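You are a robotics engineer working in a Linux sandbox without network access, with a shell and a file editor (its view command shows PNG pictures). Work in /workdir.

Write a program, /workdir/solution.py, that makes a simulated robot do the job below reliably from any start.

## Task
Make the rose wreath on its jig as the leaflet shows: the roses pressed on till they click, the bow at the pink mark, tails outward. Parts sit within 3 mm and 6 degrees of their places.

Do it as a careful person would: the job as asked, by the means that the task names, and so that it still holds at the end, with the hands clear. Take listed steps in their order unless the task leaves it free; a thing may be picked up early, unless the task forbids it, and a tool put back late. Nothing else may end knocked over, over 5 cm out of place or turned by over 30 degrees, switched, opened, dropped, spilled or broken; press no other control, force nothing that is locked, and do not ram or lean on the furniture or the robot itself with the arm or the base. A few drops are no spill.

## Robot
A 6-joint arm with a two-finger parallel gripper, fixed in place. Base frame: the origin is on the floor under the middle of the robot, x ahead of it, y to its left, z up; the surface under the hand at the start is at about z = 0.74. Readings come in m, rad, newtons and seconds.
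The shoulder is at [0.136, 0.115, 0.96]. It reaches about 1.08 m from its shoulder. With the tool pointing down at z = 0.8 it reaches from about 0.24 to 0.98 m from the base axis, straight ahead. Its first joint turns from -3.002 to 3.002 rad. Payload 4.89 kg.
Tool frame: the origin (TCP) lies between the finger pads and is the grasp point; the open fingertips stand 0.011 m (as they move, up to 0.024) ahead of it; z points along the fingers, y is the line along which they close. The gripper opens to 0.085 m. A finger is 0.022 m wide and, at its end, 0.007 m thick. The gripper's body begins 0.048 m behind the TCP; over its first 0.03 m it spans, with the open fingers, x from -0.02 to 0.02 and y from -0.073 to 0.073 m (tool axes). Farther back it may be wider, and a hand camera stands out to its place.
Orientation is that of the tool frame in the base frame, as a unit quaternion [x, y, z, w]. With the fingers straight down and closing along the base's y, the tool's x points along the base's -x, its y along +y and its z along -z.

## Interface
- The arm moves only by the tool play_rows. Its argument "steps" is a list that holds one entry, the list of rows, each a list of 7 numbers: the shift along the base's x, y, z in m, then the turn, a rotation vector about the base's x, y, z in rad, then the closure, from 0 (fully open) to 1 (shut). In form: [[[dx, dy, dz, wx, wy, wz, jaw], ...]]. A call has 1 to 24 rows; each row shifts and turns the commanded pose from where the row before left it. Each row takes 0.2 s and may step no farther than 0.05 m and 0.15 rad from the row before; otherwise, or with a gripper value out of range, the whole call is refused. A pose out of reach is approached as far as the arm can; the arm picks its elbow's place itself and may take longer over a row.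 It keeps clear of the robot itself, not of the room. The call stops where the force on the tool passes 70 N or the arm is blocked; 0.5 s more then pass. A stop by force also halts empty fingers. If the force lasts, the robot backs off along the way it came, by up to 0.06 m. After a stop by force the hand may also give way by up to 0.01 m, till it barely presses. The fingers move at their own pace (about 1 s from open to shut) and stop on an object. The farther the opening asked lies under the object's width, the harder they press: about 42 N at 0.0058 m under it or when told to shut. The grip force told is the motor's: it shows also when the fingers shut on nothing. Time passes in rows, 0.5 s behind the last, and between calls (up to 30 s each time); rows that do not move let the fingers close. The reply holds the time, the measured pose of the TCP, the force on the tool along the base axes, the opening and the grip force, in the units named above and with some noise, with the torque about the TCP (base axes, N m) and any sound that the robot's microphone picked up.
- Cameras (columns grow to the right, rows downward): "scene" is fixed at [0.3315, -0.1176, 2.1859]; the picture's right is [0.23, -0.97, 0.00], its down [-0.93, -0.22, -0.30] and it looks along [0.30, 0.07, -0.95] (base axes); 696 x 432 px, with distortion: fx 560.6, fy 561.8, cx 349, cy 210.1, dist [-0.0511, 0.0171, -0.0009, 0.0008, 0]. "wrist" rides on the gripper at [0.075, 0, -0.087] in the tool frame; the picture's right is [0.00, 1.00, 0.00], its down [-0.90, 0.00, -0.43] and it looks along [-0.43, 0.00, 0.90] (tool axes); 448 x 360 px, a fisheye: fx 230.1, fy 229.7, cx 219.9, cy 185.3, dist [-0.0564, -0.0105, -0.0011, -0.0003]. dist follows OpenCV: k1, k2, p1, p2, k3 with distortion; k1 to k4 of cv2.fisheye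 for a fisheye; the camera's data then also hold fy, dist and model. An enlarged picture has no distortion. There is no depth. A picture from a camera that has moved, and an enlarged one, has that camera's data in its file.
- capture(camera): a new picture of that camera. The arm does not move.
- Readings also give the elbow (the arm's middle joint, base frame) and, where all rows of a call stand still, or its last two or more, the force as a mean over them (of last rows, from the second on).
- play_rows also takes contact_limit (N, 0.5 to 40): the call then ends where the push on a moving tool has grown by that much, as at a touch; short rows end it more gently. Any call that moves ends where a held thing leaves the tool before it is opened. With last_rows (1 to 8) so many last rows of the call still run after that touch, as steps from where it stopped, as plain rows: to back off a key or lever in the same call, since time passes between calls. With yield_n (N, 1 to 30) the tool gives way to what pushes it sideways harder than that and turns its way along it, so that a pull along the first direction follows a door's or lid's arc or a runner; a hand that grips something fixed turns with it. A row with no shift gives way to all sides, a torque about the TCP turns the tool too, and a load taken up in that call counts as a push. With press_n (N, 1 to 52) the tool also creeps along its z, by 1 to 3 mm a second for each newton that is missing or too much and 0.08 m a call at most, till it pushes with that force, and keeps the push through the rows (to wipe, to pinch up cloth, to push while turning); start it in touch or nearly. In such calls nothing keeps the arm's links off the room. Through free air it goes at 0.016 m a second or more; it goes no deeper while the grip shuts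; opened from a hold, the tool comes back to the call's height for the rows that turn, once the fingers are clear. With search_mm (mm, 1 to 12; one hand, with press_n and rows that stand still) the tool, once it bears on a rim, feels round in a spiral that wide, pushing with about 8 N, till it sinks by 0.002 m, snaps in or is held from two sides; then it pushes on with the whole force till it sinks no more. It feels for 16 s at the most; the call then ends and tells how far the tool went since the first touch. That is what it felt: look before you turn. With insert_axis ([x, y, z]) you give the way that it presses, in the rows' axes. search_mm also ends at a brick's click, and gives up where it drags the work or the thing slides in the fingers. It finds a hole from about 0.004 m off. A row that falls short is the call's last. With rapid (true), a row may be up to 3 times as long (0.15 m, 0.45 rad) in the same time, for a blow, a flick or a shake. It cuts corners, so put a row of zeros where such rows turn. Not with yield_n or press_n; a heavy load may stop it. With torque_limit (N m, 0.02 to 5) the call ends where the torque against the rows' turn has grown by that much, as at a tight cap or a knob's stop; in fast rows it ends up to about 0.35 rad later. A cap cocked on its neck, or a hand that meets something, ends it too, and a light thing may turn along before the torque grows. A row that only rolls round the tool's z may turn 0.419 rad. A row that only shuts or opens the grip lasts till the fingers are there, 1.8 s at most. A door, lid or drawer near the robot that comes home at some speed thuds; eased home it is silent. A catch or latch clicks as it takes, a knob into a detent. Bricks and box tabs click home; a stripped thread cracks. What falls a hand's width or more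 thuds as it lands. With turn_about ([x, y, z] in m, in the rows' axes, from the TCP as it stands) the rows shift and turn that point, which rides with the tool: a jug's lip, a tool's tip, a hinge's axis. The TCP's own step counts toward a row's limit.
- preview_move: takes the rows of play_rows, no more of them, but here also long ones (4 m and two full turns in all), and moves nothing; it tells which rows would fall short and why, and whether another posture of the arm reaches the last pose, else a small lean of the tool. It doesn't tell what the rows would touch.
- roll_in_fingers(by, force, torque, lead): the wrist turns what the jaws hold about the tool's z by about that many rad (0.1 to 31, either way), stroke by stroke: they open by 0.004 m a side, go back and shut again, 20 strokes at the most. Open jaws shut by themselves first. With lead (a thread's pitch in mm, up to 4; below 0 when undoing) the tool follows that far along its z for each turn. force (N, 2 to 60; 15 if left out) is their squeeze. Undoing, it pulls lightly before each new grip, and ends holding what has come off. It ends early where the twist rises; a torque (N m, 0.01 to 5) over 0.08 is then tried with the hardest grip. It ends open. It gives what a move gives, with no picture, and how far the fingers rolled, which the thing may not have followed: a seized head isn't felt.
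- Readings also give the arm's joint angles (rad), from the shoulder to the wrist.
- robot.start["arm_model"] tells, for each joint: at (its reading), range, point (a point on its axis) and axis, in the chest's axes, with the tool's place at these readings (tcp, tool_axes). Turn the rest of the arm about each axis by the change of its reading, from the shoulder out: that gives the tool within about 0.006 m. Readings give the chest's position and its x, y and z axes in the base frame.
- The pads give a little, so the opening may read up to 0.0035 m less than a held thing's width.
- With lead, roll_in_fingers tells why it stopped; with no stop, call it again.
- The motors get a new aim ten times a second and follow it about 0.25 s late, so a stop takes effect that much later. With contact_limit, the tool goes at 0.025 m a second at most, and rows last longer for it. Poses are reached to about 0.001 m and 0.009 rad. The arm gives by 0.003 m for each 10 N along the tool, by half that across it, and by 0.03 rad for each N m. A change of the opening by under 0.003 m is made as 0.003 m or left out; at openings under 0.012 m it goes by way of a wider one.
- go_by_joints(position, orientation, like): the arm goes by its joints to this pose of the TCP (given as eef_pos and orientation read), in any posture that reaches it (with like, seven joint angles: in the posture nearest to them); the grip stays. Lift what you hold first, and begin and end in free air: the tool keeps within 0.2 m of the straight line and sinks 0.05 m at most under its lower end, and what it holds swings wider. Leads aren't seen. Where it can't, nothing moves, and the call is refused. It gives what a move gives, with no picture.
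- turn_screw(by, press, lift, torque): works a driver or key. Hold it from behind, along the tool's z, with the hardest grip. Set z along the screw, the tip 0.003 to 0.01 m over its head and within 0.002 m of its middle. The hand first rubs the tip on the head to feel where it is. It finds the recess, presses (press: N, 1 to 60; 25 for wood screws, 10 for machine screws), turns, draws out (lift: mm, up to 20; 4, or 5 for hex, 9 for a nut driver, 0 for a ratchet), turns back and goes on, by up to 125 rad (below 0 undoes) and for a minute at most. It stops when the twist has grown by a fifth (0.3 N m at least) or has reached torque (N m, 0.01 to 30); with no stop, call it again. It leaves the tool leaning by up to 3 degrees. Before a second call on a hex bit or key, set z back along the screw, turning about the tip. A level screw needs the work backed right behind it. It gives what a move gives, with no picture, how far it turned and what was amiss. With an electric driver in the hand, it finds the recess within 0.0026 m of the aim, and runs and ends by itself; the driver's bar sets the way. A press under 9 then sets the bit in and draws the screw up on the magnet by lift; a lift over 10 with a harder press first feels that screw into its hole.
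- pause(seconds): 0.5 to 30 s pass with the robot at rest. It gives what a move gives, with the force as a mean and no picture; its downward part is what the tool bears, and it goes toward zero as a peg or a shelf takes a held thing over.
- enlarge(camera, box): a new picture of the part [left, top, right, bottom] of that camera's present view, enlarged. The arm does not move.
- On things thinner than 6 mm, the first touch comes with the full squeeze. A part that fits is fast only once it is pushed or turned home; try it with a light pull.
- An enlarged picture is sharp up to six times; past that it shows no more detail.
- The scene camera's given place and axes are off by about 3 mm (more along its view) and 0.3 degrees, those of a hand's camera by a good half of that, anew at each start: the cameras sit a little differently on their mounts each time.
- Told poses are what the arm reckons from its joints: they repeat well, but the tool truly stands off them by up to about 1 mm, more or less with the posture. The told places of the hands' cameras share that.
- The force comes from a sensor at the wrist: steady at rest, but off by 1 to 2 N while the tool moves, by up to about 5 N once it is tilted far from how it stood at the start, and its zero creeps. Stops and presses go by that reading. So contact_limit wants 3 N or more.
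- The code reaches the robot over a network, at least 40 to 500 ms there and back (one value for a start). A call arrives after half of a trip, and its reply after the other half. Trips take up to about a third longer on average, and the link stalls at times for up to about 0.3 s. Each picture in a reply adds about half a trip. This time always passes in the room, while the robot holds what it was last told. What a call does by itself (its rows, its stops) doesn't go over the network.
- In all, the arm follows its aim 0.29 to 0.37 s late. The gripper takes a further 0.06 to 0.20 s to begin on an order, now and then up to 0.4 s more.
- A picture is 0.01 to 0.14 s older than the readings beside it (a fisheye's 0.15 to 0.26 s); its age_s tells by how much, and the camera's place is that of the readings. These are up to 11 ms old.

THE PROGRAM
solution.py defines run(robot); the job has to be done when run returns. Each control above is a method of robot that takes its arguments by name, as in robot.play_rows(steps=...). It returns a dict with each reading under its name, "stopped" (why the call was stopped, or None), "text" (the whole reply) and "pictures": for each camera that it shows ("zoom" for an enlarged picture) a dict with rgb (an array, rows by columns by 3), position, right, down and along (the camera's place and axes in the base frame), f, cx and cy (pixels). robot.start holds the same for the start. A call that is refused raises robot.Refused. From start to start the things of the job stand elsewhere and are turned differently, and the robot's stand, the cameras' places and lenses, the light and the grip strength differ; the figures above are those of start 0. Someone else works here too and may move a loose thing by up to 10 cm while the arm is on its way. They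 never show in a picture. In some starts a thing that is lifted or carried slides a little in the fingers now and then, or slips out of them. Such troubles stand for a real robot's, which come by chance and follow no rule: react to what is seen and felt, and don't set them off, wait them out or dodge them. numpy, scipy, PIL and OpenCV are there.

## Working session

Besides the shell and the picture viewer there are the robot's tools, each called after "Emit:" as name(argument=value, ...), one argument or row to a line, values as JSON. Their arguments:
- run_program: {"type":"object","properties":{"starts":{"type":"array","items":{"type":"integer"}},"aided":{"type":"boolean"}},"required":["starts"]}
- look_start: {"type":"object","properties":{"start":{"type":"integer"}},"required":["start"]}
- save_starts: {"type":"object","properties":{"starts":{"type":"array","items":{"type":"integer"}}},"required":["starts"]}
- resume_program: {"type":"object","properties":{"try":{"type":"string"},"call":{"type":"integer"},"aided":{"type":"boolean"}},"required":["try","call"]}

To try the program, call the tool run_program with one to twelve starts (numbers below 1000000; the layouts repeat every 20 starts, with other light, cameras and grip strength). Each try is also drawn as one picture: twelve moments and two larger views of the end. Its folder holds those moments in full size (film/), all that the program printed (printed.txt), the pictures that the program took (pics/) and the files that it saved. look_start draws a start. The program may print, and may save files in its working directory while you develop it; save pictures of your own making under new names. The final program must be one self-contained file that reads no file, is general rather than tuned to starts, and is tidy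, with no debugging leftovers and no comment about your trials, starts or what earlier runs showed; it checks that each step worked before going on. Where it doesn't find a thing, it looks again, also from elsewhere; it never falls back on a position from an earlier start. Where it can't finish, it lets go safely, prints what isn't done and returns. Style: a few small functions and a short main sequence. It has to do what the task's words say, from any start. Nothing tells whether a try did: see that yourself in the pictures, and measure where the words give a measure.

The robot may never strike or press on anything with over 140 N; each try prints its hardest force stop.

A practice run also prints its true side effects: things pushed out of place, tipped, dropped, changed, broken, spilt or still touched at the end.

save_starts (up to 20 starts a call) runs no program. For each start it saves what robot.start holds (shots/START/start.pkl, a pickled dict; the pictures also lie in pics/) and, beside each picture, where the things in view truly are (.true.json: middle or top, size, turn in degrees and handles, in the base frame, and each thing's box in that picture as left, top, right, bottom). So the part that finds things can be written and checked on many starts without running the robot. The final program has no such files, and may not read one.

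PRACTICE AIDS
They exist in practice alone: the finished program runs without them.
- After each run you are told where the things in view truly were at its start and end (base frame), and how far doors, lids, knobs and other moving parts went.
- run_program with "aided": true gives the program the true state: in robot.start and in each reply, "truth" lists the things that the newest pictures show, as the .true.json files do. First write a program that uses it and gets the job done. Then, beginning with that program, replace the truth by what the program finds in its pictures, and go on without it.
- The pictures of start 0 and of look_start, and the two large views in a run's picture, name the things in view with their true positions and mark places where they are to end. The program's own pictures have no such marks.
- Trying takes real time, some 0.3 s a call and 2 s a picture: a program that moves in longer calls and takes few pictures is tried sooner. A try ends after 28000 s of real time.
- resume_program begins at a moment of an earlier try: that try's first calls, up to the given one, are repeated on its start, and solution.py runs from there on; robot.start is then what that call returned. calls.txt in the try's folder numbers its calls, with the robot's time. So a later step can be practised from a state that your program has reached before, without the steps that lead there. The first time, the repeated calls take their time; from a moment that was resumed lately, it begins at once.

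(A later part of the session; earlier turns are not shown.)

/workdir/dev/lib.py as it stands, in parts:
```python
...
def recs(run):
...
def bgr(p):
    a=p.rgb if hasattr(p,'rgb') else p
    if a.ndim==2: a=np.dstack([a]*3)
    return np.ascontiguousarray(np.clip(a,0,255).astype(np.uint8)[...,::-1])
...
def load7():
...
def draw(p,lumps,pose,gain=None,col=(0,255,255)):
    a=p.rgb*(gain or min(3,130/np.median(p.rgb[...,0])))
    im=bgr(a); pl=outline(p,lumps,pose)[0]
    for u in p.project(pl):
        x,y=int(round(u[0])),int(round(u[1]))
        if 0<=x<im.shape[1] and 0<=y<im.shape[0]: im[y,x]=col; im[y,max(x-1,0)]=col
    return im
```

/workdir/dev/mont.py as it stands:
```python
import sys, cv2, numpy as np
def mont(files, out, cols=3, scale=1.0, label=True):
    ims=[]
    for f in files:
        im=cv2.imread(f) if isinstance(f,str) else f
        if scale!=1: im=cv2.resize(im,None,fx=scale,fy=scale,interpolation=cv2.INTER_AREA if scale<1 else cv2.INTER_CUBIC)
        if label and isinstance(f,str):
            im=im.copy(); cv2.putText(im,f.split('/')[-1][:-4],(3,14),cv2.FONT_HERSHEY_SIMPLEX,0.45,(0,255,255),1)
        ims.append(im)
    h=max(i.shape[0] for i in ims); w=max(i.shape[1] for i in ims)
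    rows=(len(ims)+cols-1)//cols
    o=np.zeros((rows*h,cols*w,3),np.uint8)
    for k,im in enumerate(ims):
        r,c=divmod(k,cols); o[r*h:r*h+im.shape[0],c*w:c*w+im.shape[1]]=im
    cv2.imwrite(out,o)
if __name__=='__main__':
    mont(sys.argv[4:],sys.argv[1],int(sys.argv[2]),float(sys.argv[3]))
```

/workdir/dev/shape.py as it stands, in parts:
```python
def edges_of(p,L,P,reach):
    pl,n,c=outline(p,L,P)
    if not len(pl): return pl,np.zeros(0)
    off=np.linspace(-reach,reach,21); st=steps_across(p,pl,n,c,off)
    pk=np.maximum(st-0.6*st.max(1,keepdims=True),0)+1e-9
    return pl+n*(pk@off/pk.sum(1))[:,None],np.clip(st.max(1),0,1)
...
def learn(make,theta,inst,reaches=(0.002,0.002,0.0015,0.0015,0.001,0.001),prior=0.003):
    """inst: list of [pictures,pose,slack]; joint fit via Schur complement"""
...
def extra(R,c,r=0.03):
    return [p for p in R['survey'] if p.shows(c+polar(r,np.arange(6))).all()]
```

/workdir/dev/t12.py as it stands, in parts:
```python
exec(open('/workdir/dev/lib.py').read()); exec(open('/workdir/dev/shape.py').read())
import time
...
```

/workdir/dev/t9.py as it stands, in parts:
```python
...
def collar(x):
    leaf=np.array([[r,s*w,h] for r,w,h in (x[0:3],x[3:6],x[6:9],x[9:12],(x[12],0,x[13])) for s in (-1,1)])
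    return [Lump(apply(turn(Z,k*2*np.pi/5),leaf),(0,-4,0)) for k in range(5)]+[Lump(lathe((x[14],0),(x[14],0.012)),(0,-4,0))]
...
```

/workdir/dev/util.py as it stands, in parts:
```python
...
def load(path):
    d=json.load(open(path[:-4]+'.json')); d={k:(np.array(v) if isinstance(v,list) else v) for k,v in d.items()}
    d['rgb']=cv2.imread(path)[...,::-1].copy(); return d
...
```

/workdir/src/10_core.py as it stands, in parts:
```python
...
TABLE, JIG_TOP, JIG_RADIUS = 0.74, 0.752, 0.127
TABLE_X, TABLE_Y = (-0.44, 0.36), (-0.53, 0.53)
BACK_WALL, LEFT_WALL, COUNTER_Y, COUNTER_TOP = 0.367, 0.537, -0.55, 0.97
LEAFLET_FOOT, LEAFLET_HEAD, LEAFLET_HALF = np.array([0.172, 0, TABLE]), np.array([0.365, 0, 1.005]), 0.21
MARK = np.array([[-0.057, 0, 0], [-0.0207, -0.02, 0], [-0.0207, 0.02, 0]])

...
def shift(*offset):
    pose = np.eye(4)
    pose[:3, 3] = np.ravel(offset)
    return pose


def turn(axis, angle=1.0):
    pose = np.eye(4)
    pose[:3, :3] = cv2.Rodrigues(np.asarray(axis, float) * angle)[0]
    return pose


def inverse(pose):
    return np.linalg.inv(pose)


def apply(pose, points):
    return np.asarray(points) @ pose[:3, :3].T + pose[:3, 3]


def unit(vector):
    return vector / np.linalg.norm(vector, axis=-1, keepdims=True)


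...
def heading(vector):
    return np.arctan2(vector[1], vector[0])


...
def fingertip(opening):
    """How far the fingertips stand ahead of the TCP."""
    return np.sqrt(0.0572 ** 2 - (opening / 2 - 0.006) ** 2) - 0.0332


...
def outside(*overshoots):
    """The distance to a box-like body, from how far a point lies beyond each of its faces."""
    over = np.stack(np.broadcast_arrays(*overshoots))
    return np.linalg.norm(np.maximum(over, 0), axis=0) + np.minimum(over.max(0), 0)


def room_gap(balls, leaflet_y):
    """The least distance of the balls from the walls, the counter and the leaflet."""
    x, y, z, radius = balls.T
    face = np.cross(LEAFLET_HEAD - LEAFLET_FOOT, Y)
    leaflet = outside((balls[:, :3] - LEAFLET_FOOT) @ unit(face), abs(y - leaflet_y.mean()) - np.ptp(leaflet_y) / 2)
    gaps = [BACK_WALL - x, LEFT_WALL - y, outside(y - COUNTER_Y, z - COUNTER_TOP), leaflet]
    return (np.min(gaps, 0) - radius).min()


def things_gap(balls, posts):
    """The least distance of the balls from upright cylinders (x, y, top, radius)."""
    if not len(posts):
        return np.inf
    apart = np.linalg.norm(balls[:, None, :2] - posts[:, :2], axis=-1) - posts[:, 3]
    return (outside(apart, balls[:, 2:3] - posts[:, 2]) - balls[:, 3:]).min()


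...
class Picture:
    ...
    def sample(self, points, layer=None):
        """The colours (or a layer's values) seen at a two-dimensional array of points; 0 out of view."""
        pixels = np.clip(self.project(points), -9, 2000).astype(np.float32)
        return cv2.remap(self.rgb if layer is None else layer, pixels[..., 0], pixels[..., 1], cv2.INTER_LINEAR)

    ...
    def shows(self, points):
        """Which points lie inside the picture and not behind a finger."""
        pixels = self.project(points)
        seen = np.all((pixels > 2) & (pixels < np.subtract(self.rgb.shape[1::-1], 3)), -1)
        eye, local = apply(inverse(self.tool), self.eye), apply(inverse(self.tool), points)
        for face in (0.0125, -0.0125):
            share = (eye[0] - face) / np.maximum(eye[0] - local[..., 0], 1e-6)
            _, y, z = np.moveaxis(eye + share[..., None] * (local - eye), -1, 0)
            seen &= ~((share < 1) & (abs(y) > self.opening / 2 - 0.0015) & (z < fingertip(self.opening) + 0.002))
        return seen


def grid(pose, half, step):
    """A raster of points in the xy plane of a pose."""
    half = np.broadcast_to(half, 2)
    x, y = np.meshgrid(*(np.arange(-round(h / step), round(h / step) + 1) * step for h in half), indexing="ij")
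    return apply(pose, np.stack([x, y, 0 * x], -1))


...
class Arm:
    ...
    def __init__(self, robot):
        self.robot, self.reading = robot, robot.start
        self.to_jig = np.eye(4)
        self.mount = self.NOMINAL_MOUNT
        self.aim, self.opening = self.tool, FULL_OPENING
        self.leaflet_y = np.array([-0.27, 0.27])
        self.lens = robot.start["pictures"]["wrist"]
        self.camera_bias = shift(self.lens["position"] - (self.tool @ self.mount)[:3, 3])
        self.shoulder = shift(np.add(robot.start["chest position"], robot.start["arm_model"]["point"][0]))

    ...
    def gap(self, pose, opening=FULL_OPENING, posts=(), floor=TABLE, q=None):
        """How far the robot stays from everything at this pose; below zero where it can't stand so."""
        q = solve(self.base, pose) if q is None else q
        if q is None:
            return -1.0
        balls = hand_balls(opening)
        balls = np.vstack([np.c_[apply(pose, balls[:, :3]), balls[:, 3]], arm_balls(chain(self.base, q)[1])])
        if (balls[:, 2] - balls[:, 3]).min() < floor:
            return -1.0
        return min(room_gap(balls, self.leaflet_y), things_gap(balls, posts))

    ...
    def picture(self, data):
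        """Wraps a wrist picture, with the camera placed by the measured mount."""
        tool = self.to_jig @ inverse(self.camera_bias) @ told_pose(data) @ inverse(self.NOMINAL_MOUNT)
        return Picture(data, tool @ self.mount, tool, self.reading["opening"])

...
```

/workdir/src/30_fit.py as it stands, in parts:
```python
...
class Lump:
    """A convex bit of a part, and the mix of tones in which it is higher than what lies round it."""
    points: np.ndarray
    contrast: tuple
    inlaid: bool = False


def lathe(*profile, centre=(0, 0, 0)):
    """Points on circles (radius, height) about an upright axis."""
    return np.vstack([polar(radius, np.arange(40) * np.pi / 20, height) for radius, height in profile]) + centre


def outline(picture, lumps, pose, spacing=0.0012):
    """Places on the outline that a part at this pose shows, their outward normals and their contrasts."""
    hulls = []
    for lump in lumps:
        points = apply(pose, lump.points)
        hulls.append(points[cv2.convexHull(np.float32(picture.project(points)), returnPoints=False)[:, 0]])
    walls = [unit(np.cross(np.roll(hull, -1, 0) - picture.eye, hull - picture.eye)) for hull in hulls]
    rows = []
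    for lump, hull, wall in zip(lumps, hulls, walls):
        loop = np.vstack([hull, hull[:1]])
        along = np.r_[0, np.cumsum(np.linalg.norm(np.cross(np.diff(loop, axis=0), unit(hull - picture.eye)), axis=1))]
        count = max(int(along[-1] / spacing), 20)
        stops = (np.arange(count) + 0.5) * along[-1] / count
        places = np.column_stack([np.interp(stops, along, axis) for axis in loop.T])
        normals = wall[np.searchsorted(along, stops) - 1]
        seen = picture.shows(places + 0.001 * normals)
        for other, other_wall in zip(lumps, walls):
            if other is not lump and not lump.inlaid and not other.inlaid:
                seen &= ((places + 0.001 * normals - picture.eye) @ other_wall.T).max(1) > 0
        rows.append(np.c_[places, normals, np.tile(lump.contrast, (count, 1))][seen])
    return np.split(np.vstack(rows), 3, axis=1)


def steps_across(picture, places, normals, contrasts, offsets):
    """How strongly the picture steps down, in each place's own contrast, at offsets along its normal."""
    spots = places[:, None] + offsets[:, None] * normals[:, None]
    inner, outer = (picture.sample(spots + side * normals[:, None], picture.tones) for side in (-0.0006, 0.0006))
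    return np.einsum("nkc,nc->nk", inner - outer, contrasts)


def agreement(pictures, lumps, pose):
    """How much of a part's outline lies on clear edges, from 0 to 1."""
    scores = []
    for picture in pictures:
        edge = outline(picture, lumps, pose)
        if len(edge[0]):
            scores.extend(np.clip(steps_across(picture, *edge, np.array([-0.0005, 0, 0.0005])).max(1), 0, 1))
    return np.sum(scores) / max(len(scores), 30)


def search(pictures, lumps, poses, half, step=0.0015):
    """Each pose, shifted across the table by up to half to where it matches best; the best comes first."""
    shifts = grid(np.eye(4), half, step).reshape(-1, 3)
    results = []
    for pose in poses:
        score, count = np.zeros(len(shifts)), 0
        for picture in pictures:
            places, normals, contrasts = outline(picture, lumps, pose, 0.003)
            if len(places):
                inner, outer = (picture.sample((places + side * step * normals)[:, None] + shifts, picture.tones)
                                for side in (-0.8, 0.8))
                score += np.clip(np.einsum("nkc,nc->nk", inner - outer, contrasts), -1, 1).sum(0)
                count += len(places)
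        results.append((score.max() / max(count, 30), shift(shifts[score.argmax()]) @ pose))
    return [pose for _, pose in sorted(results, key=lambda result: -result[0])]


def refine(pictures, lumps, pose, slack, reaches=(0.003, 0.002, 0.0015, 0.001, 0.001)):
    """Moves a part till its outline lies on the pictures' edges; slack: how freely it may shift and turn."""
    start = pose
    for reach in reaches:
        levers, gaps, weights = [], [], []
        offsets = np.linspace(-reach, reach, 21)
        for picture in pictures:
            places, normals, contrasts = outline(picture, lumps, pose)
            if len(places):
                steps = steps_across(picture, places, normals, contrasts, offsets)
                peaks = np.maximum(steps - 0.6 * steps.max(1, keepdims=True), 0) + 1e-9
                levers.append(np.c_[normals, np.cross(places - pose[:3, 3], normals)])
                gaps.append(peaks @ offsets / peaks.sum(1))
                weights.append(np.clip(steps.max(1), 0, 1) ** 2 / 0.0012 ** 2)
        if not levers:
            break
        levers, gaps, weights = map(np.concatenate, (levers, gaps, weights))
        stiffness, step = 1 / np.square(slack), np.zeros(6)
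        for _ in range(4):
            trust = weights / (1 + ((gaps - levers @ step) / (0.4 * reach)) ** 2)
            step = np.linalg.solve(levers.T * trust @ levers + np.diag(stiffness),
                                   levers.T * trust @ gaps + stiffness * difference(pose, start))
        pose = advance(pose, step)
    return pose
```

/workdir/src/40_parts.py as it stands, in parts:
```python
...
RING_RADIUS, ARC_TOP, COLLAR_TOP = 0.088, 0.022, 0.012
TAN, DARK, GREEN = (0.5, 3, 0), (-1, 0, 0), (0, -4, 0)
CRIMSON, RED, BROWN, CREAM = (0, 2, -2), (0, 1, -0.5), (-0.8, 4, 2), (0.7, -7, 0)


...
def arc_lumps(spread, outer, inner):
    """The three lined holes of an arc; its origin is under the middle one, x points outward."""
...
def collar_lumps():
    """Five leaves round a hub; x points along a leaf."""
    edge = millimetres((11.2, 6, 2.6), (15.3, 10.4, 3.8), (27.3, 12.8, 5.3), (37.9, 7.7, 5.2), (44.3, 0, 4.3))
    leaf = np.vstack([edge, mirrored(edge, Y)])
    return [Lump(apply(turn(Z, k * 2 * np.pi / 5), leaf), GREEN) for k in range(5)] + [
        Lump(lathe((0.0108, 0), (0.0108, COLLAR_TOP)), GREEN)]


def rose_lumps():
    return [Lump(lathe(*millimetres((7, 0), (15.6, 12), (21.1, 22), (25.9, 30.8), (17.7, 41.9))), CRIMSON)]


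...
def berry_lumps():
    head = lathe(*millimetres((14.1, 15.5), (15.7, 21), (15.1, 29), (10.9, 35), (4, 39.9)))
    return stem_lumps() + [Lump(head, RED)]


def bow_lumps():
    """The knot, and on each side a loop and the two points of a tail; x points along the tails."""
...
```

View /workdir/runs/008_start0/film.png

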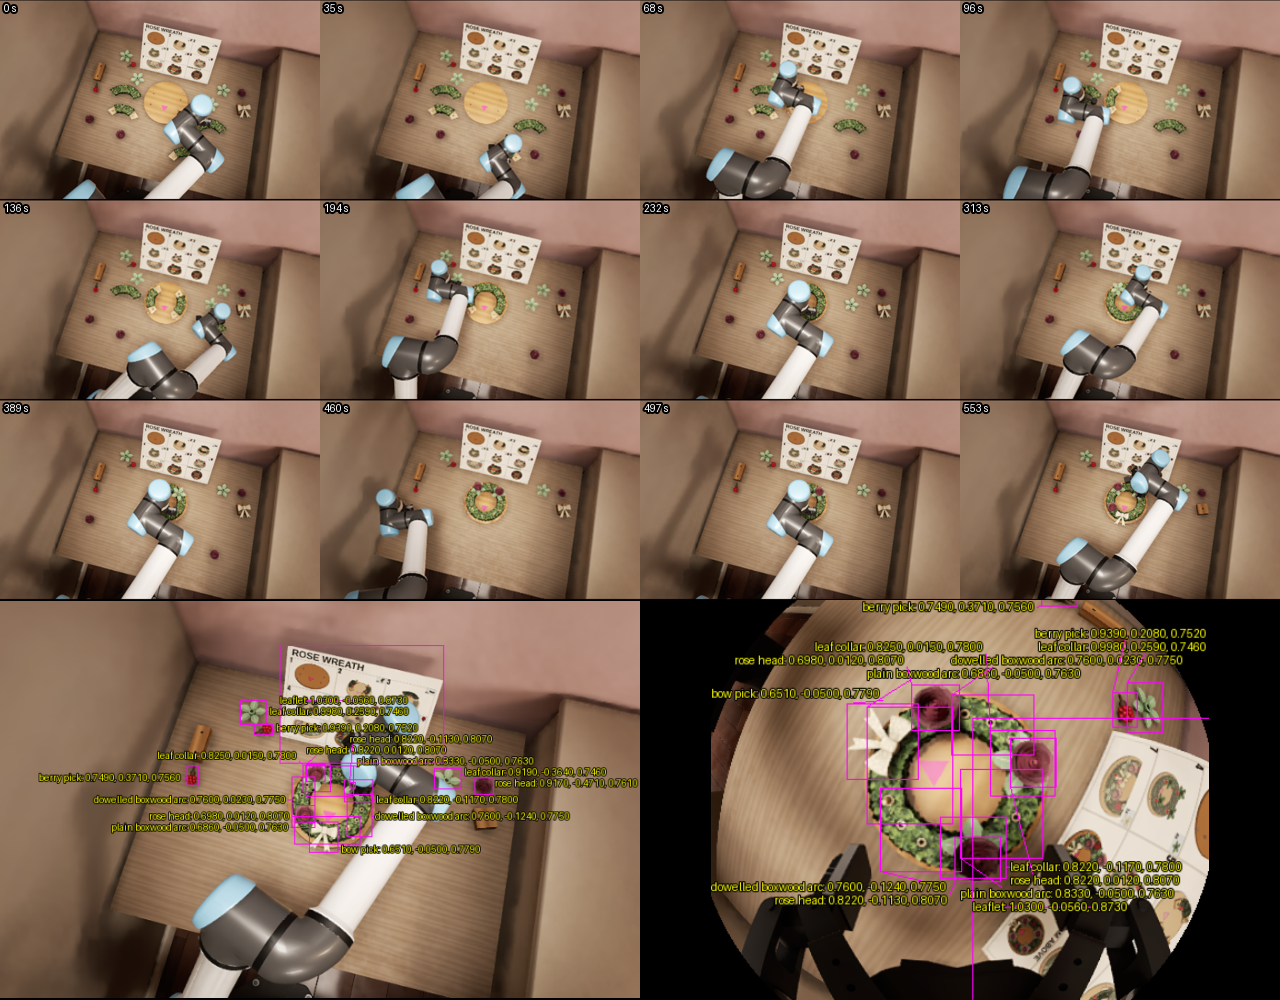

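```bash
cd /workdir
cat > dev/t13.py <<'E'
exec(open('/workdir/dev/lib.py').read())
R=recs('008_start0')
LUMPS={'dowelled boxwood arc':arc_lumps(np.pi/8,0.0063,0.0034),'plain boxwood arc':arc_lumps(np.pi/4,0.0072,0.0045),'leaf collar':collar_lumps(),'rose head':rose_lumps(),'berry pick':berry_lumps(),'bow pick':bow_lumps()}
ims=[]
for n in ('dowelled boxwood arc','plain boxwood arc','leaf collar','rose head','bow pick'):
    for k in (1,2):
        p=R['hand '+n][k]; p.opening=p.info['opening']
        ims.append(cv2.resize(draw(p,LUMPS[n],p.info['Q'],1.2),(380,380),interpolation=cv2.INTER_AREA))
ims+=[cv2.resize(bgr(R[k][0]),(380,380)) for k in ('jig','end')]
mont(ims,'/tmp/a.png',4,1)
E
python3 dev/t13.py
```

```text
(no output)
```

View /tmp/a.png

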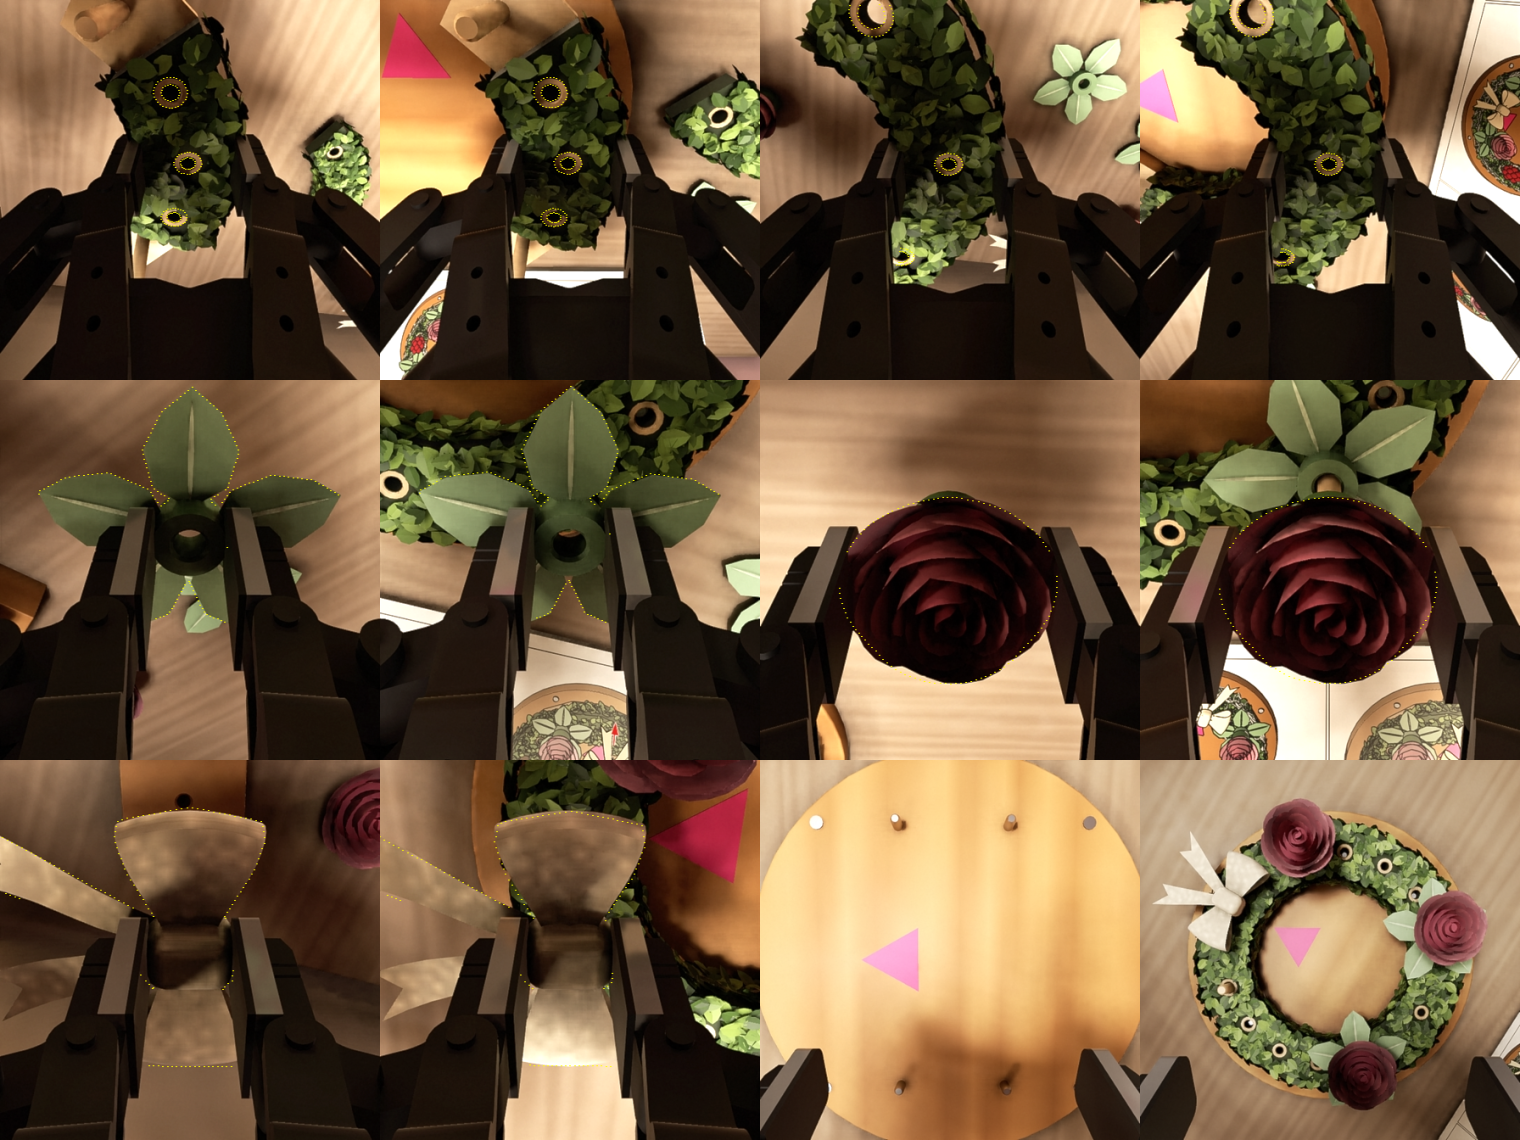

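```bash
cd /workdir && python3 - <<'E'
s=open('src/10_core.py').read()
s=s.replace('''LEAFLET_FOOT, LEAFLET_HEAD, LEAFLET_HALF = np.array([0.172, 0, TABLE]), np.array([0.365, 0, 1.005]), 0.21
''','''LEAFLET_FOOT, LEAFLET_RISE, LEAFLET_HALF = np.array([0.175, 0, TABLE]), np.array([0.193, 0, 0.265]), 0.21
''')
i,j=s.index('def room_gap'),s.index('def things_gap')
s=s[:i]+'''def leaflet_gap(points, leaflets):
    """How far points are from the wedge under the leaflet, at whichever of the given poses it stands."""
    local = np.stack([apply(inverse(pose), points) for pose in leaflets])
    return outside(local @ unit(np.cross(LEAFLET_RISE, Y)), abs(local[..., 1]) - LEAFLET_HALF).min(0)


def room_gap(balls, leaflets):
    """The least distance of the balls from the walls, the counter and the leaflet."""
    x, y, z, radius = balls.T
    gaps = [BACK_WALL - x, LEFT_WALL - y, outside(y - COUNTER_Y, z - COUNTER_TOP), leaflet_gap(balls[:, :3], leaflets)]
    return (np.min(gaps, 0) - radius).min()


'''+s[j:]
s=s.replace("self.leaflet_y = np.array([-0.27, 0.27])","self.leaflets = [shift(LEAFLET_FOOT + [-0.01, y, 0]) for y in (-0.06, 0.06)]")
s=s.replace("room_gap(balls, self.leaflet_y)","room_gap(balls, self.leaflets)")
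s=s.replace('''            seen &= ~((share < 1) & (abs(y) > self.opening / 2 - 0.0015) & (z < fingertip(self.opening) + 0.002))
''','''            finger = (abs(y) > self.opening / 2 - 0.0015) & (z < fingertip(self.opening) + 0.002)
            seen &= ~((share < 1) & (finger | (z < -0.049) & (face > 0)))
''').replace("and not behind a finger","and not behind the hand")
open('src/10_core.py','w').write(s)
E
cat > src/50_table.py <<'E'


# ---------------------------------------------------------------- what lies on the table

def find_leaflet(picture):
    """The pose of the middle of the leaflet's lower edge."""
    card = [Lump(np.array([rise * LEAFLET_RISE + side * LEAFLET_HALF * Y for rise in (0, 0.6) for side in (-1, 1)]),
                 (0.5, -3, -1))]
    guesses = [shift(LEAFLET_FOOT) @ turn(Z, yaw) for yaw in np.linspace(-0.08, 0.08, 9)]
    pose = search([picture], card, guesses, (0.03, 0.08), 0.003)[0]
    return refine([picture], card, pose, (0.01, 0.01, 1e-4, 1e-4, 1e-4, 0.1), (0.004, 0.003, 0.002))


class Table:
    """A map of the table's top: for each colour, the cells where a thing of that colour was last seen."""

    STEP = 0.002
    SEEN_AT = {"green": 0.013, "red": 0.024, "brown": 0.024, "cream": 0.03}
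    TOPS = {"green": 0.024, "red": 0.043, "brown": 0.029, "cream": 0.058}

    def __init__(self, leaflets):
        self.leaflets = leaflets
        self.cells = grid(shift(np.mean(TABLE_X), 0, TABLE), (np.ptp(TABLE_X) / 2, TABLE_Y[1]), self.STEP)
        self.layers = {colour: np.zeros(self.cells.shape[:2], np.uint8) for colour in self.TOPS}

    def sees(self, picture, points):
        """Which points a picture shows with the bare table behind them."""
        under = points + (points - picture.eye) * (points[..., 2:] - TABLE) / (picture.eye[2] - points[..., 2:])
        seen = picture.shows(points) & (np.hypot(under[..., 0], under[..., 1]) > JIG_RADIUS + 0.008)
        seen &= (under[..., 0] > TABLE_X[0]) & (under[..., 0] < TABLE_X[1]) & (abs(under[..., 1]) < TABLE_Y[1] + 0.01)
        seen &= np.hypot(points[..., 0], points[..., 1]) > JIG_RADIUS + 0.004
        for share in (0, 0.05, 0.1, 0.2, 0.4):
            seen[seen] = leaflet_gap(under[seen] + share * (picture.eye - under[seen]), self.leaflets) > 0.003
        return seen

    def update(self, picture):
        for colour, height in self.SEEN_AT.items():
            points = self.cells + height * Z
            seen = self.sees(picture, points)
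            if seen.sum() < 500:
                continue
            tones = picture.sample(points, cv2.GaussianBlur(picture.tones, (0, 0), 0.8))
            _, red, yellow = np.moveaxis(tones - np.median(tones[seen], 0), -1, 0)
            if colour == "cream":
                level = np.uint8(np.clip(128 + 400 * red * (seen & (abs(red) < 0.2)), 0, 255))
                found = (red - (cv2.medianBlur(level, 51) - 128.0) / 400 < -0.045) & (red > -0.25)
            else:
                found = {"green": red < -0.28, "red": red - yellow > 0.4, "brown": (red > 0.15) & (yellow > 0.2)}[colour]
            found = cv2.morphologyEx(np.uint8(found & seen), cv2.MORPH_OPEN, np.ones((3, 3)))
            self.layers[colour][seen] = found[seen]
E
cat > dev/t14.py <<'E'
exec(open('/workdir/dev/lib.py').read())
import time
D=load7(); ims=[]
for s,R in D.items():
    t=time.time(); P=find_leaflet(R['leaflet'][0]); t1=time.time()
    T=Table([P])
    for p in R['survey']: T.update(p)
    print(s,P[:3,3],np.degrees(heading(P[:3,0])),t1-t,time.time()-t1)
    im=np.zeros(T.cells.shape,np.uint8)+40
    for c,col in (('brown',(0,140,255)),('cream',(255,255,255)),('green',(0,200,0)),('red',(0,0,255))): im[T.layers[c]>0]=col
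    ims.append(np.ascontiguousarray(im[::-1,::-1]))
mont(ims[:9],'/tmp/a.png',3,0.95)
E
python3 dev/t14.py
```

```text
2 [0.1787 0.0304 0.74  ] -0.7191489210984012 0.4486696720123291 1.2406668663024902
4 [ 0.1786 -0.0098  0.74  ] -0.5510059936287082 0.39188647270202637 1.1930885314941406
5 [ 0.1631 -0.0089  0.74  ] 1.875368387841841 0.39540791511535645 1.2127125263214111
6 [0.1752 0.0102 0.74  ] -0.849317551512431 0.37830257415771484 1.2366716861724854
9 [0.1722 0.01   0.74  ] -1.0796940798353918 0.3884305953979492 1.1845533847808838
10 [0.1783 0.0065 0.74  ] -0.4709874263711809 0.39390015602111816 1.2074124813079834
15 [ 0.1711 -0.0107  0.74  ] -0.7853168943913919 0.39389777183532715 1.1977784633636475
17 [ 0.1751 -0.0068  0.74  ] -0.4599001561927512 0.3737754821777344 1.2083909511566162
18 [0.1734 0.0084 0.74  ] -0.3746091740002114 0.3753178119659424 1.2357923984527588
19 [ 0.1679 -0.0511  0.74  ] 0.6925000869968929 0.4162454605102539 1.271418571472168
```

View /tmp/a.png

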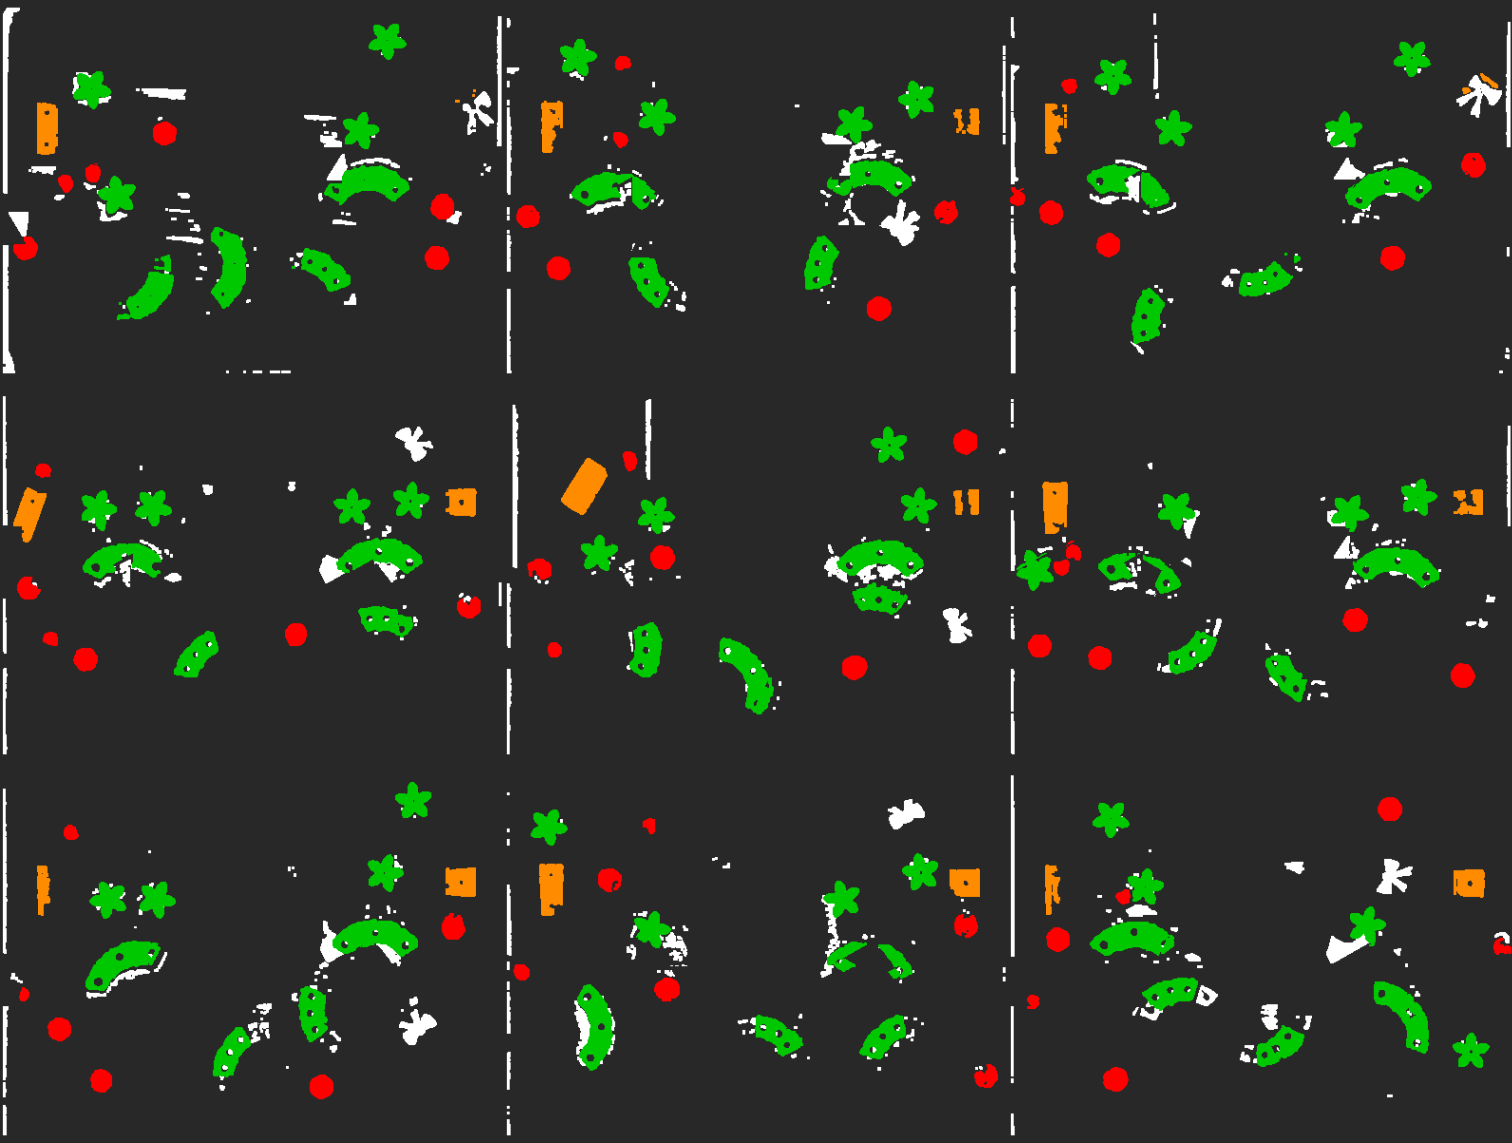

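```bash
cd /workdir && python3 - <<'E'
s=open('src/10_core.py').read()
s=s.replace("for face in (0.0125, -0.0125):","for face in np.linspace(0.0125, -0.0125, 5):").replace("(z < -0.049) & (face > 0)","(z < -0.049) & (face > 0.01)").replace("fingertip(self.opening) + 0.002)","fingertip(self.opening) + 0.003)")
open('src/10_core.py','w').write(s)

s=open('src/30_fit.py').read()
s=s.replace('''    """A convex bit of a part, and the mix of tones in which it is higher than what lies round it."""
    points: np.ndarray
    contrast: tuple
''','''    """A convex bit of a part, and two mixes of tones in one of which it exceeds what lies behind it."""
    points: np.ndarray
    contrasts: tuple
''')
s=s.replace("np.tile(lump.contrast, (count, 1))][seen])\n    return np.split(np.vstack(rows), 3, axis=1)","np.tile(np.resize(lump.contrasts, 6), (count, 1))][seen])\n    return np.split(np.vstack(rows), (3, 6), axis=1)")
i,j=s.index('def steps_across'),s.index('def agreement')
s=s[:i]+'''def steps_across(picture, places, normals, contrasts, shifts, gap=0.0006):
    """How strongly the picture steps down along each normal, in that place's contrast, at each shift."""
    spots = places[:, None] + shifts
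    inner, outer = (picture.sample(spots + side * normals[:, None], picture.tones) for side in (-gap, gap))
    return ((inner - outer) @ contrasts.reshape(-1, 2, 3).transpose(0, 2, 1)).max(-1)


'''+s[j:]
s=s.replace('''        edge = outline(picture, lumps, pose)
        if len(edge[0]):
            scores.extend(np.clip(steps_across(picture, *edge, np.array([-0.0005, 0, 0.0005])).max(1), 0, 1))
''','''        places, normals, contrasts = outline(picture, lumps, pose)
        if len(places):
            shifts = np.array([[-0.0005], [0], [0.0005]]) * normals[:, None]
            scores.extend(np.clip(steps_across(picture, places, normals, contrasts, shifts).max(1), 0, 1))
''')
s=s.replace('''            places, normals, contrasts = outline(picture, lumps, pose, 0.003)
            if len(places):
                inner, outer = (picture.sample((places + side * step * normals)[:, None] + shifts, picture.tones)
                                for side in (-0.8, 0.8))
                score += np.clip(np.einsum("nkc,nc->nk", inner - outer, contrasts), -1, 1).sum(0)
                count += len(places)
''','''            edge = outline(picture, lumps, pose, 0.003)
            if len(edge[0]):
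                score += np.clip(steps_across(picture, *edge, shifts, 0.8 * step), -1, 1).sum(0)
                count += len(edge[0])
''')
s=s.replace("steps = steps_across(picture, places, normals, contrasts, offsets)","steps = steps_across(picture, places, normals, contrasts, offsets[:, None] * normals[:, None])")
open('src/30_fit.py','w').write(s)
s=open('dev/shape.py').read()
s=s.replace("steps_across(p,pl,n,c,off)","steps_across(p,pl,n,c,off[:,None]*n[:,None])")
open('dev/shape.py','w').write(s)
s=open('src/40_parts.py').read()
s=s.replace('''TAN, DARK, GREEN = (0.5, 3, 0), (-1, 0, 0), (0, -4, 0)
CRIMSON, RED, BROWN, CREAM = (0, 2, -2), (0, 1, -0.5), (-0.8, 4, 2), (0.7, -7, 0)
''','''TAN, DARK, CRIMSON, RED = (0.5, 3, 0), (-1, 0, 0), (0, 2, -2), (0, 1, -0.5)
GREEN, BROWN, CREAM = ((0, -4, 0), (0.5, 0, -1.2)), ((-0.8, 4, 2), (-0.5, 0, -1.2)), ((0.7, -7, 0), (0.5, 0, -1.2))
''')
open('src/40_parts.py','w').write(s)
E
cat > dev/t15.py <<'E'
exec(open('/workdir/dev/lib.py').read()); exec(open('/workdir/dev/shape.py').read())
R=recs('008_start0'); D=load7()
def rose(x):
    return [Lump(lathe((x[0],x[9]),(x[1],0.016),(x[2],0.023),(x[3],x[4]),(x[5],x[6])),CRIMSON),Lump(lathe((x[7],0),(x[8],x[10])),((0,-3,0),(-0.8,0,0)))]
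x=np.array([12,17,21.5,25.9,30.8,17.7,41.9,11,12,9,8])/1000
inst=[]
for p in R['hand rose head']:
    p.opening=p.info['opening']
    if p.info['tag'] in ('table','lifted'): inst.append([[p],p.info['P'],[.001,.001,.0003,.003,.003,1e-4]])
F=pickle.load(open('dev/F2.pkl','rb')); print(type(F['rose head'][0]))
for s,Q in D.items():
    for p in Q['rose head'][:2]:
        c=p.info['centre']; T=shift(*c[:2],TABLE)
        inst.append([[p]+extra(Q,c),T,[.01,.01,1e-4,1e-4,1e-4,1e-4],c])
x=learn(rose,x,inst)
ims=[draw(i[0][0],rose(x),i[1],2.2)[60:-40,50:-50] for i in inst[:6]]
obl=[(p,i[1]) for i in inst[6:] for p in i[0] if unit(p.eye-i[1][:3,3])[2]<0.8 and np.linalg.norm(p.eye-i[1][:3,3])<0.3]
ims+=[draw(p,rose(x),P)[60:-40,50:-50] for p,P in obl[:2]]
mont(ims,'/tmp/a.png',4,1)
E
python3 dev/t15.py
```

```text
<class 'dict'>
[12.  17.  21.5 25.9 30.9 19.3 39.9 11.  12.   9.   8. ] med 0.446
[12.  17.  21.5 26.  31.  20.1 38.7 11.  12.   9.   8. ] med 0.429
[12.  17.  21.5 26.  31.1 19.8 38.8 11.1 12.   9.   8. ] med 0.382
[12.  17.  21.4 26.  31.1 19.2 39.3 11.2 12.   9.   8. ] med 0.372
[12.  17.  21.5 26.  31.2 18.2 40.3 11.4 12.   9.   8. ] med 0.292
[12.  17.  21.5 26.  31.3 17.  41.4 11.5 12.   9.   8. ] med 0.283
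```

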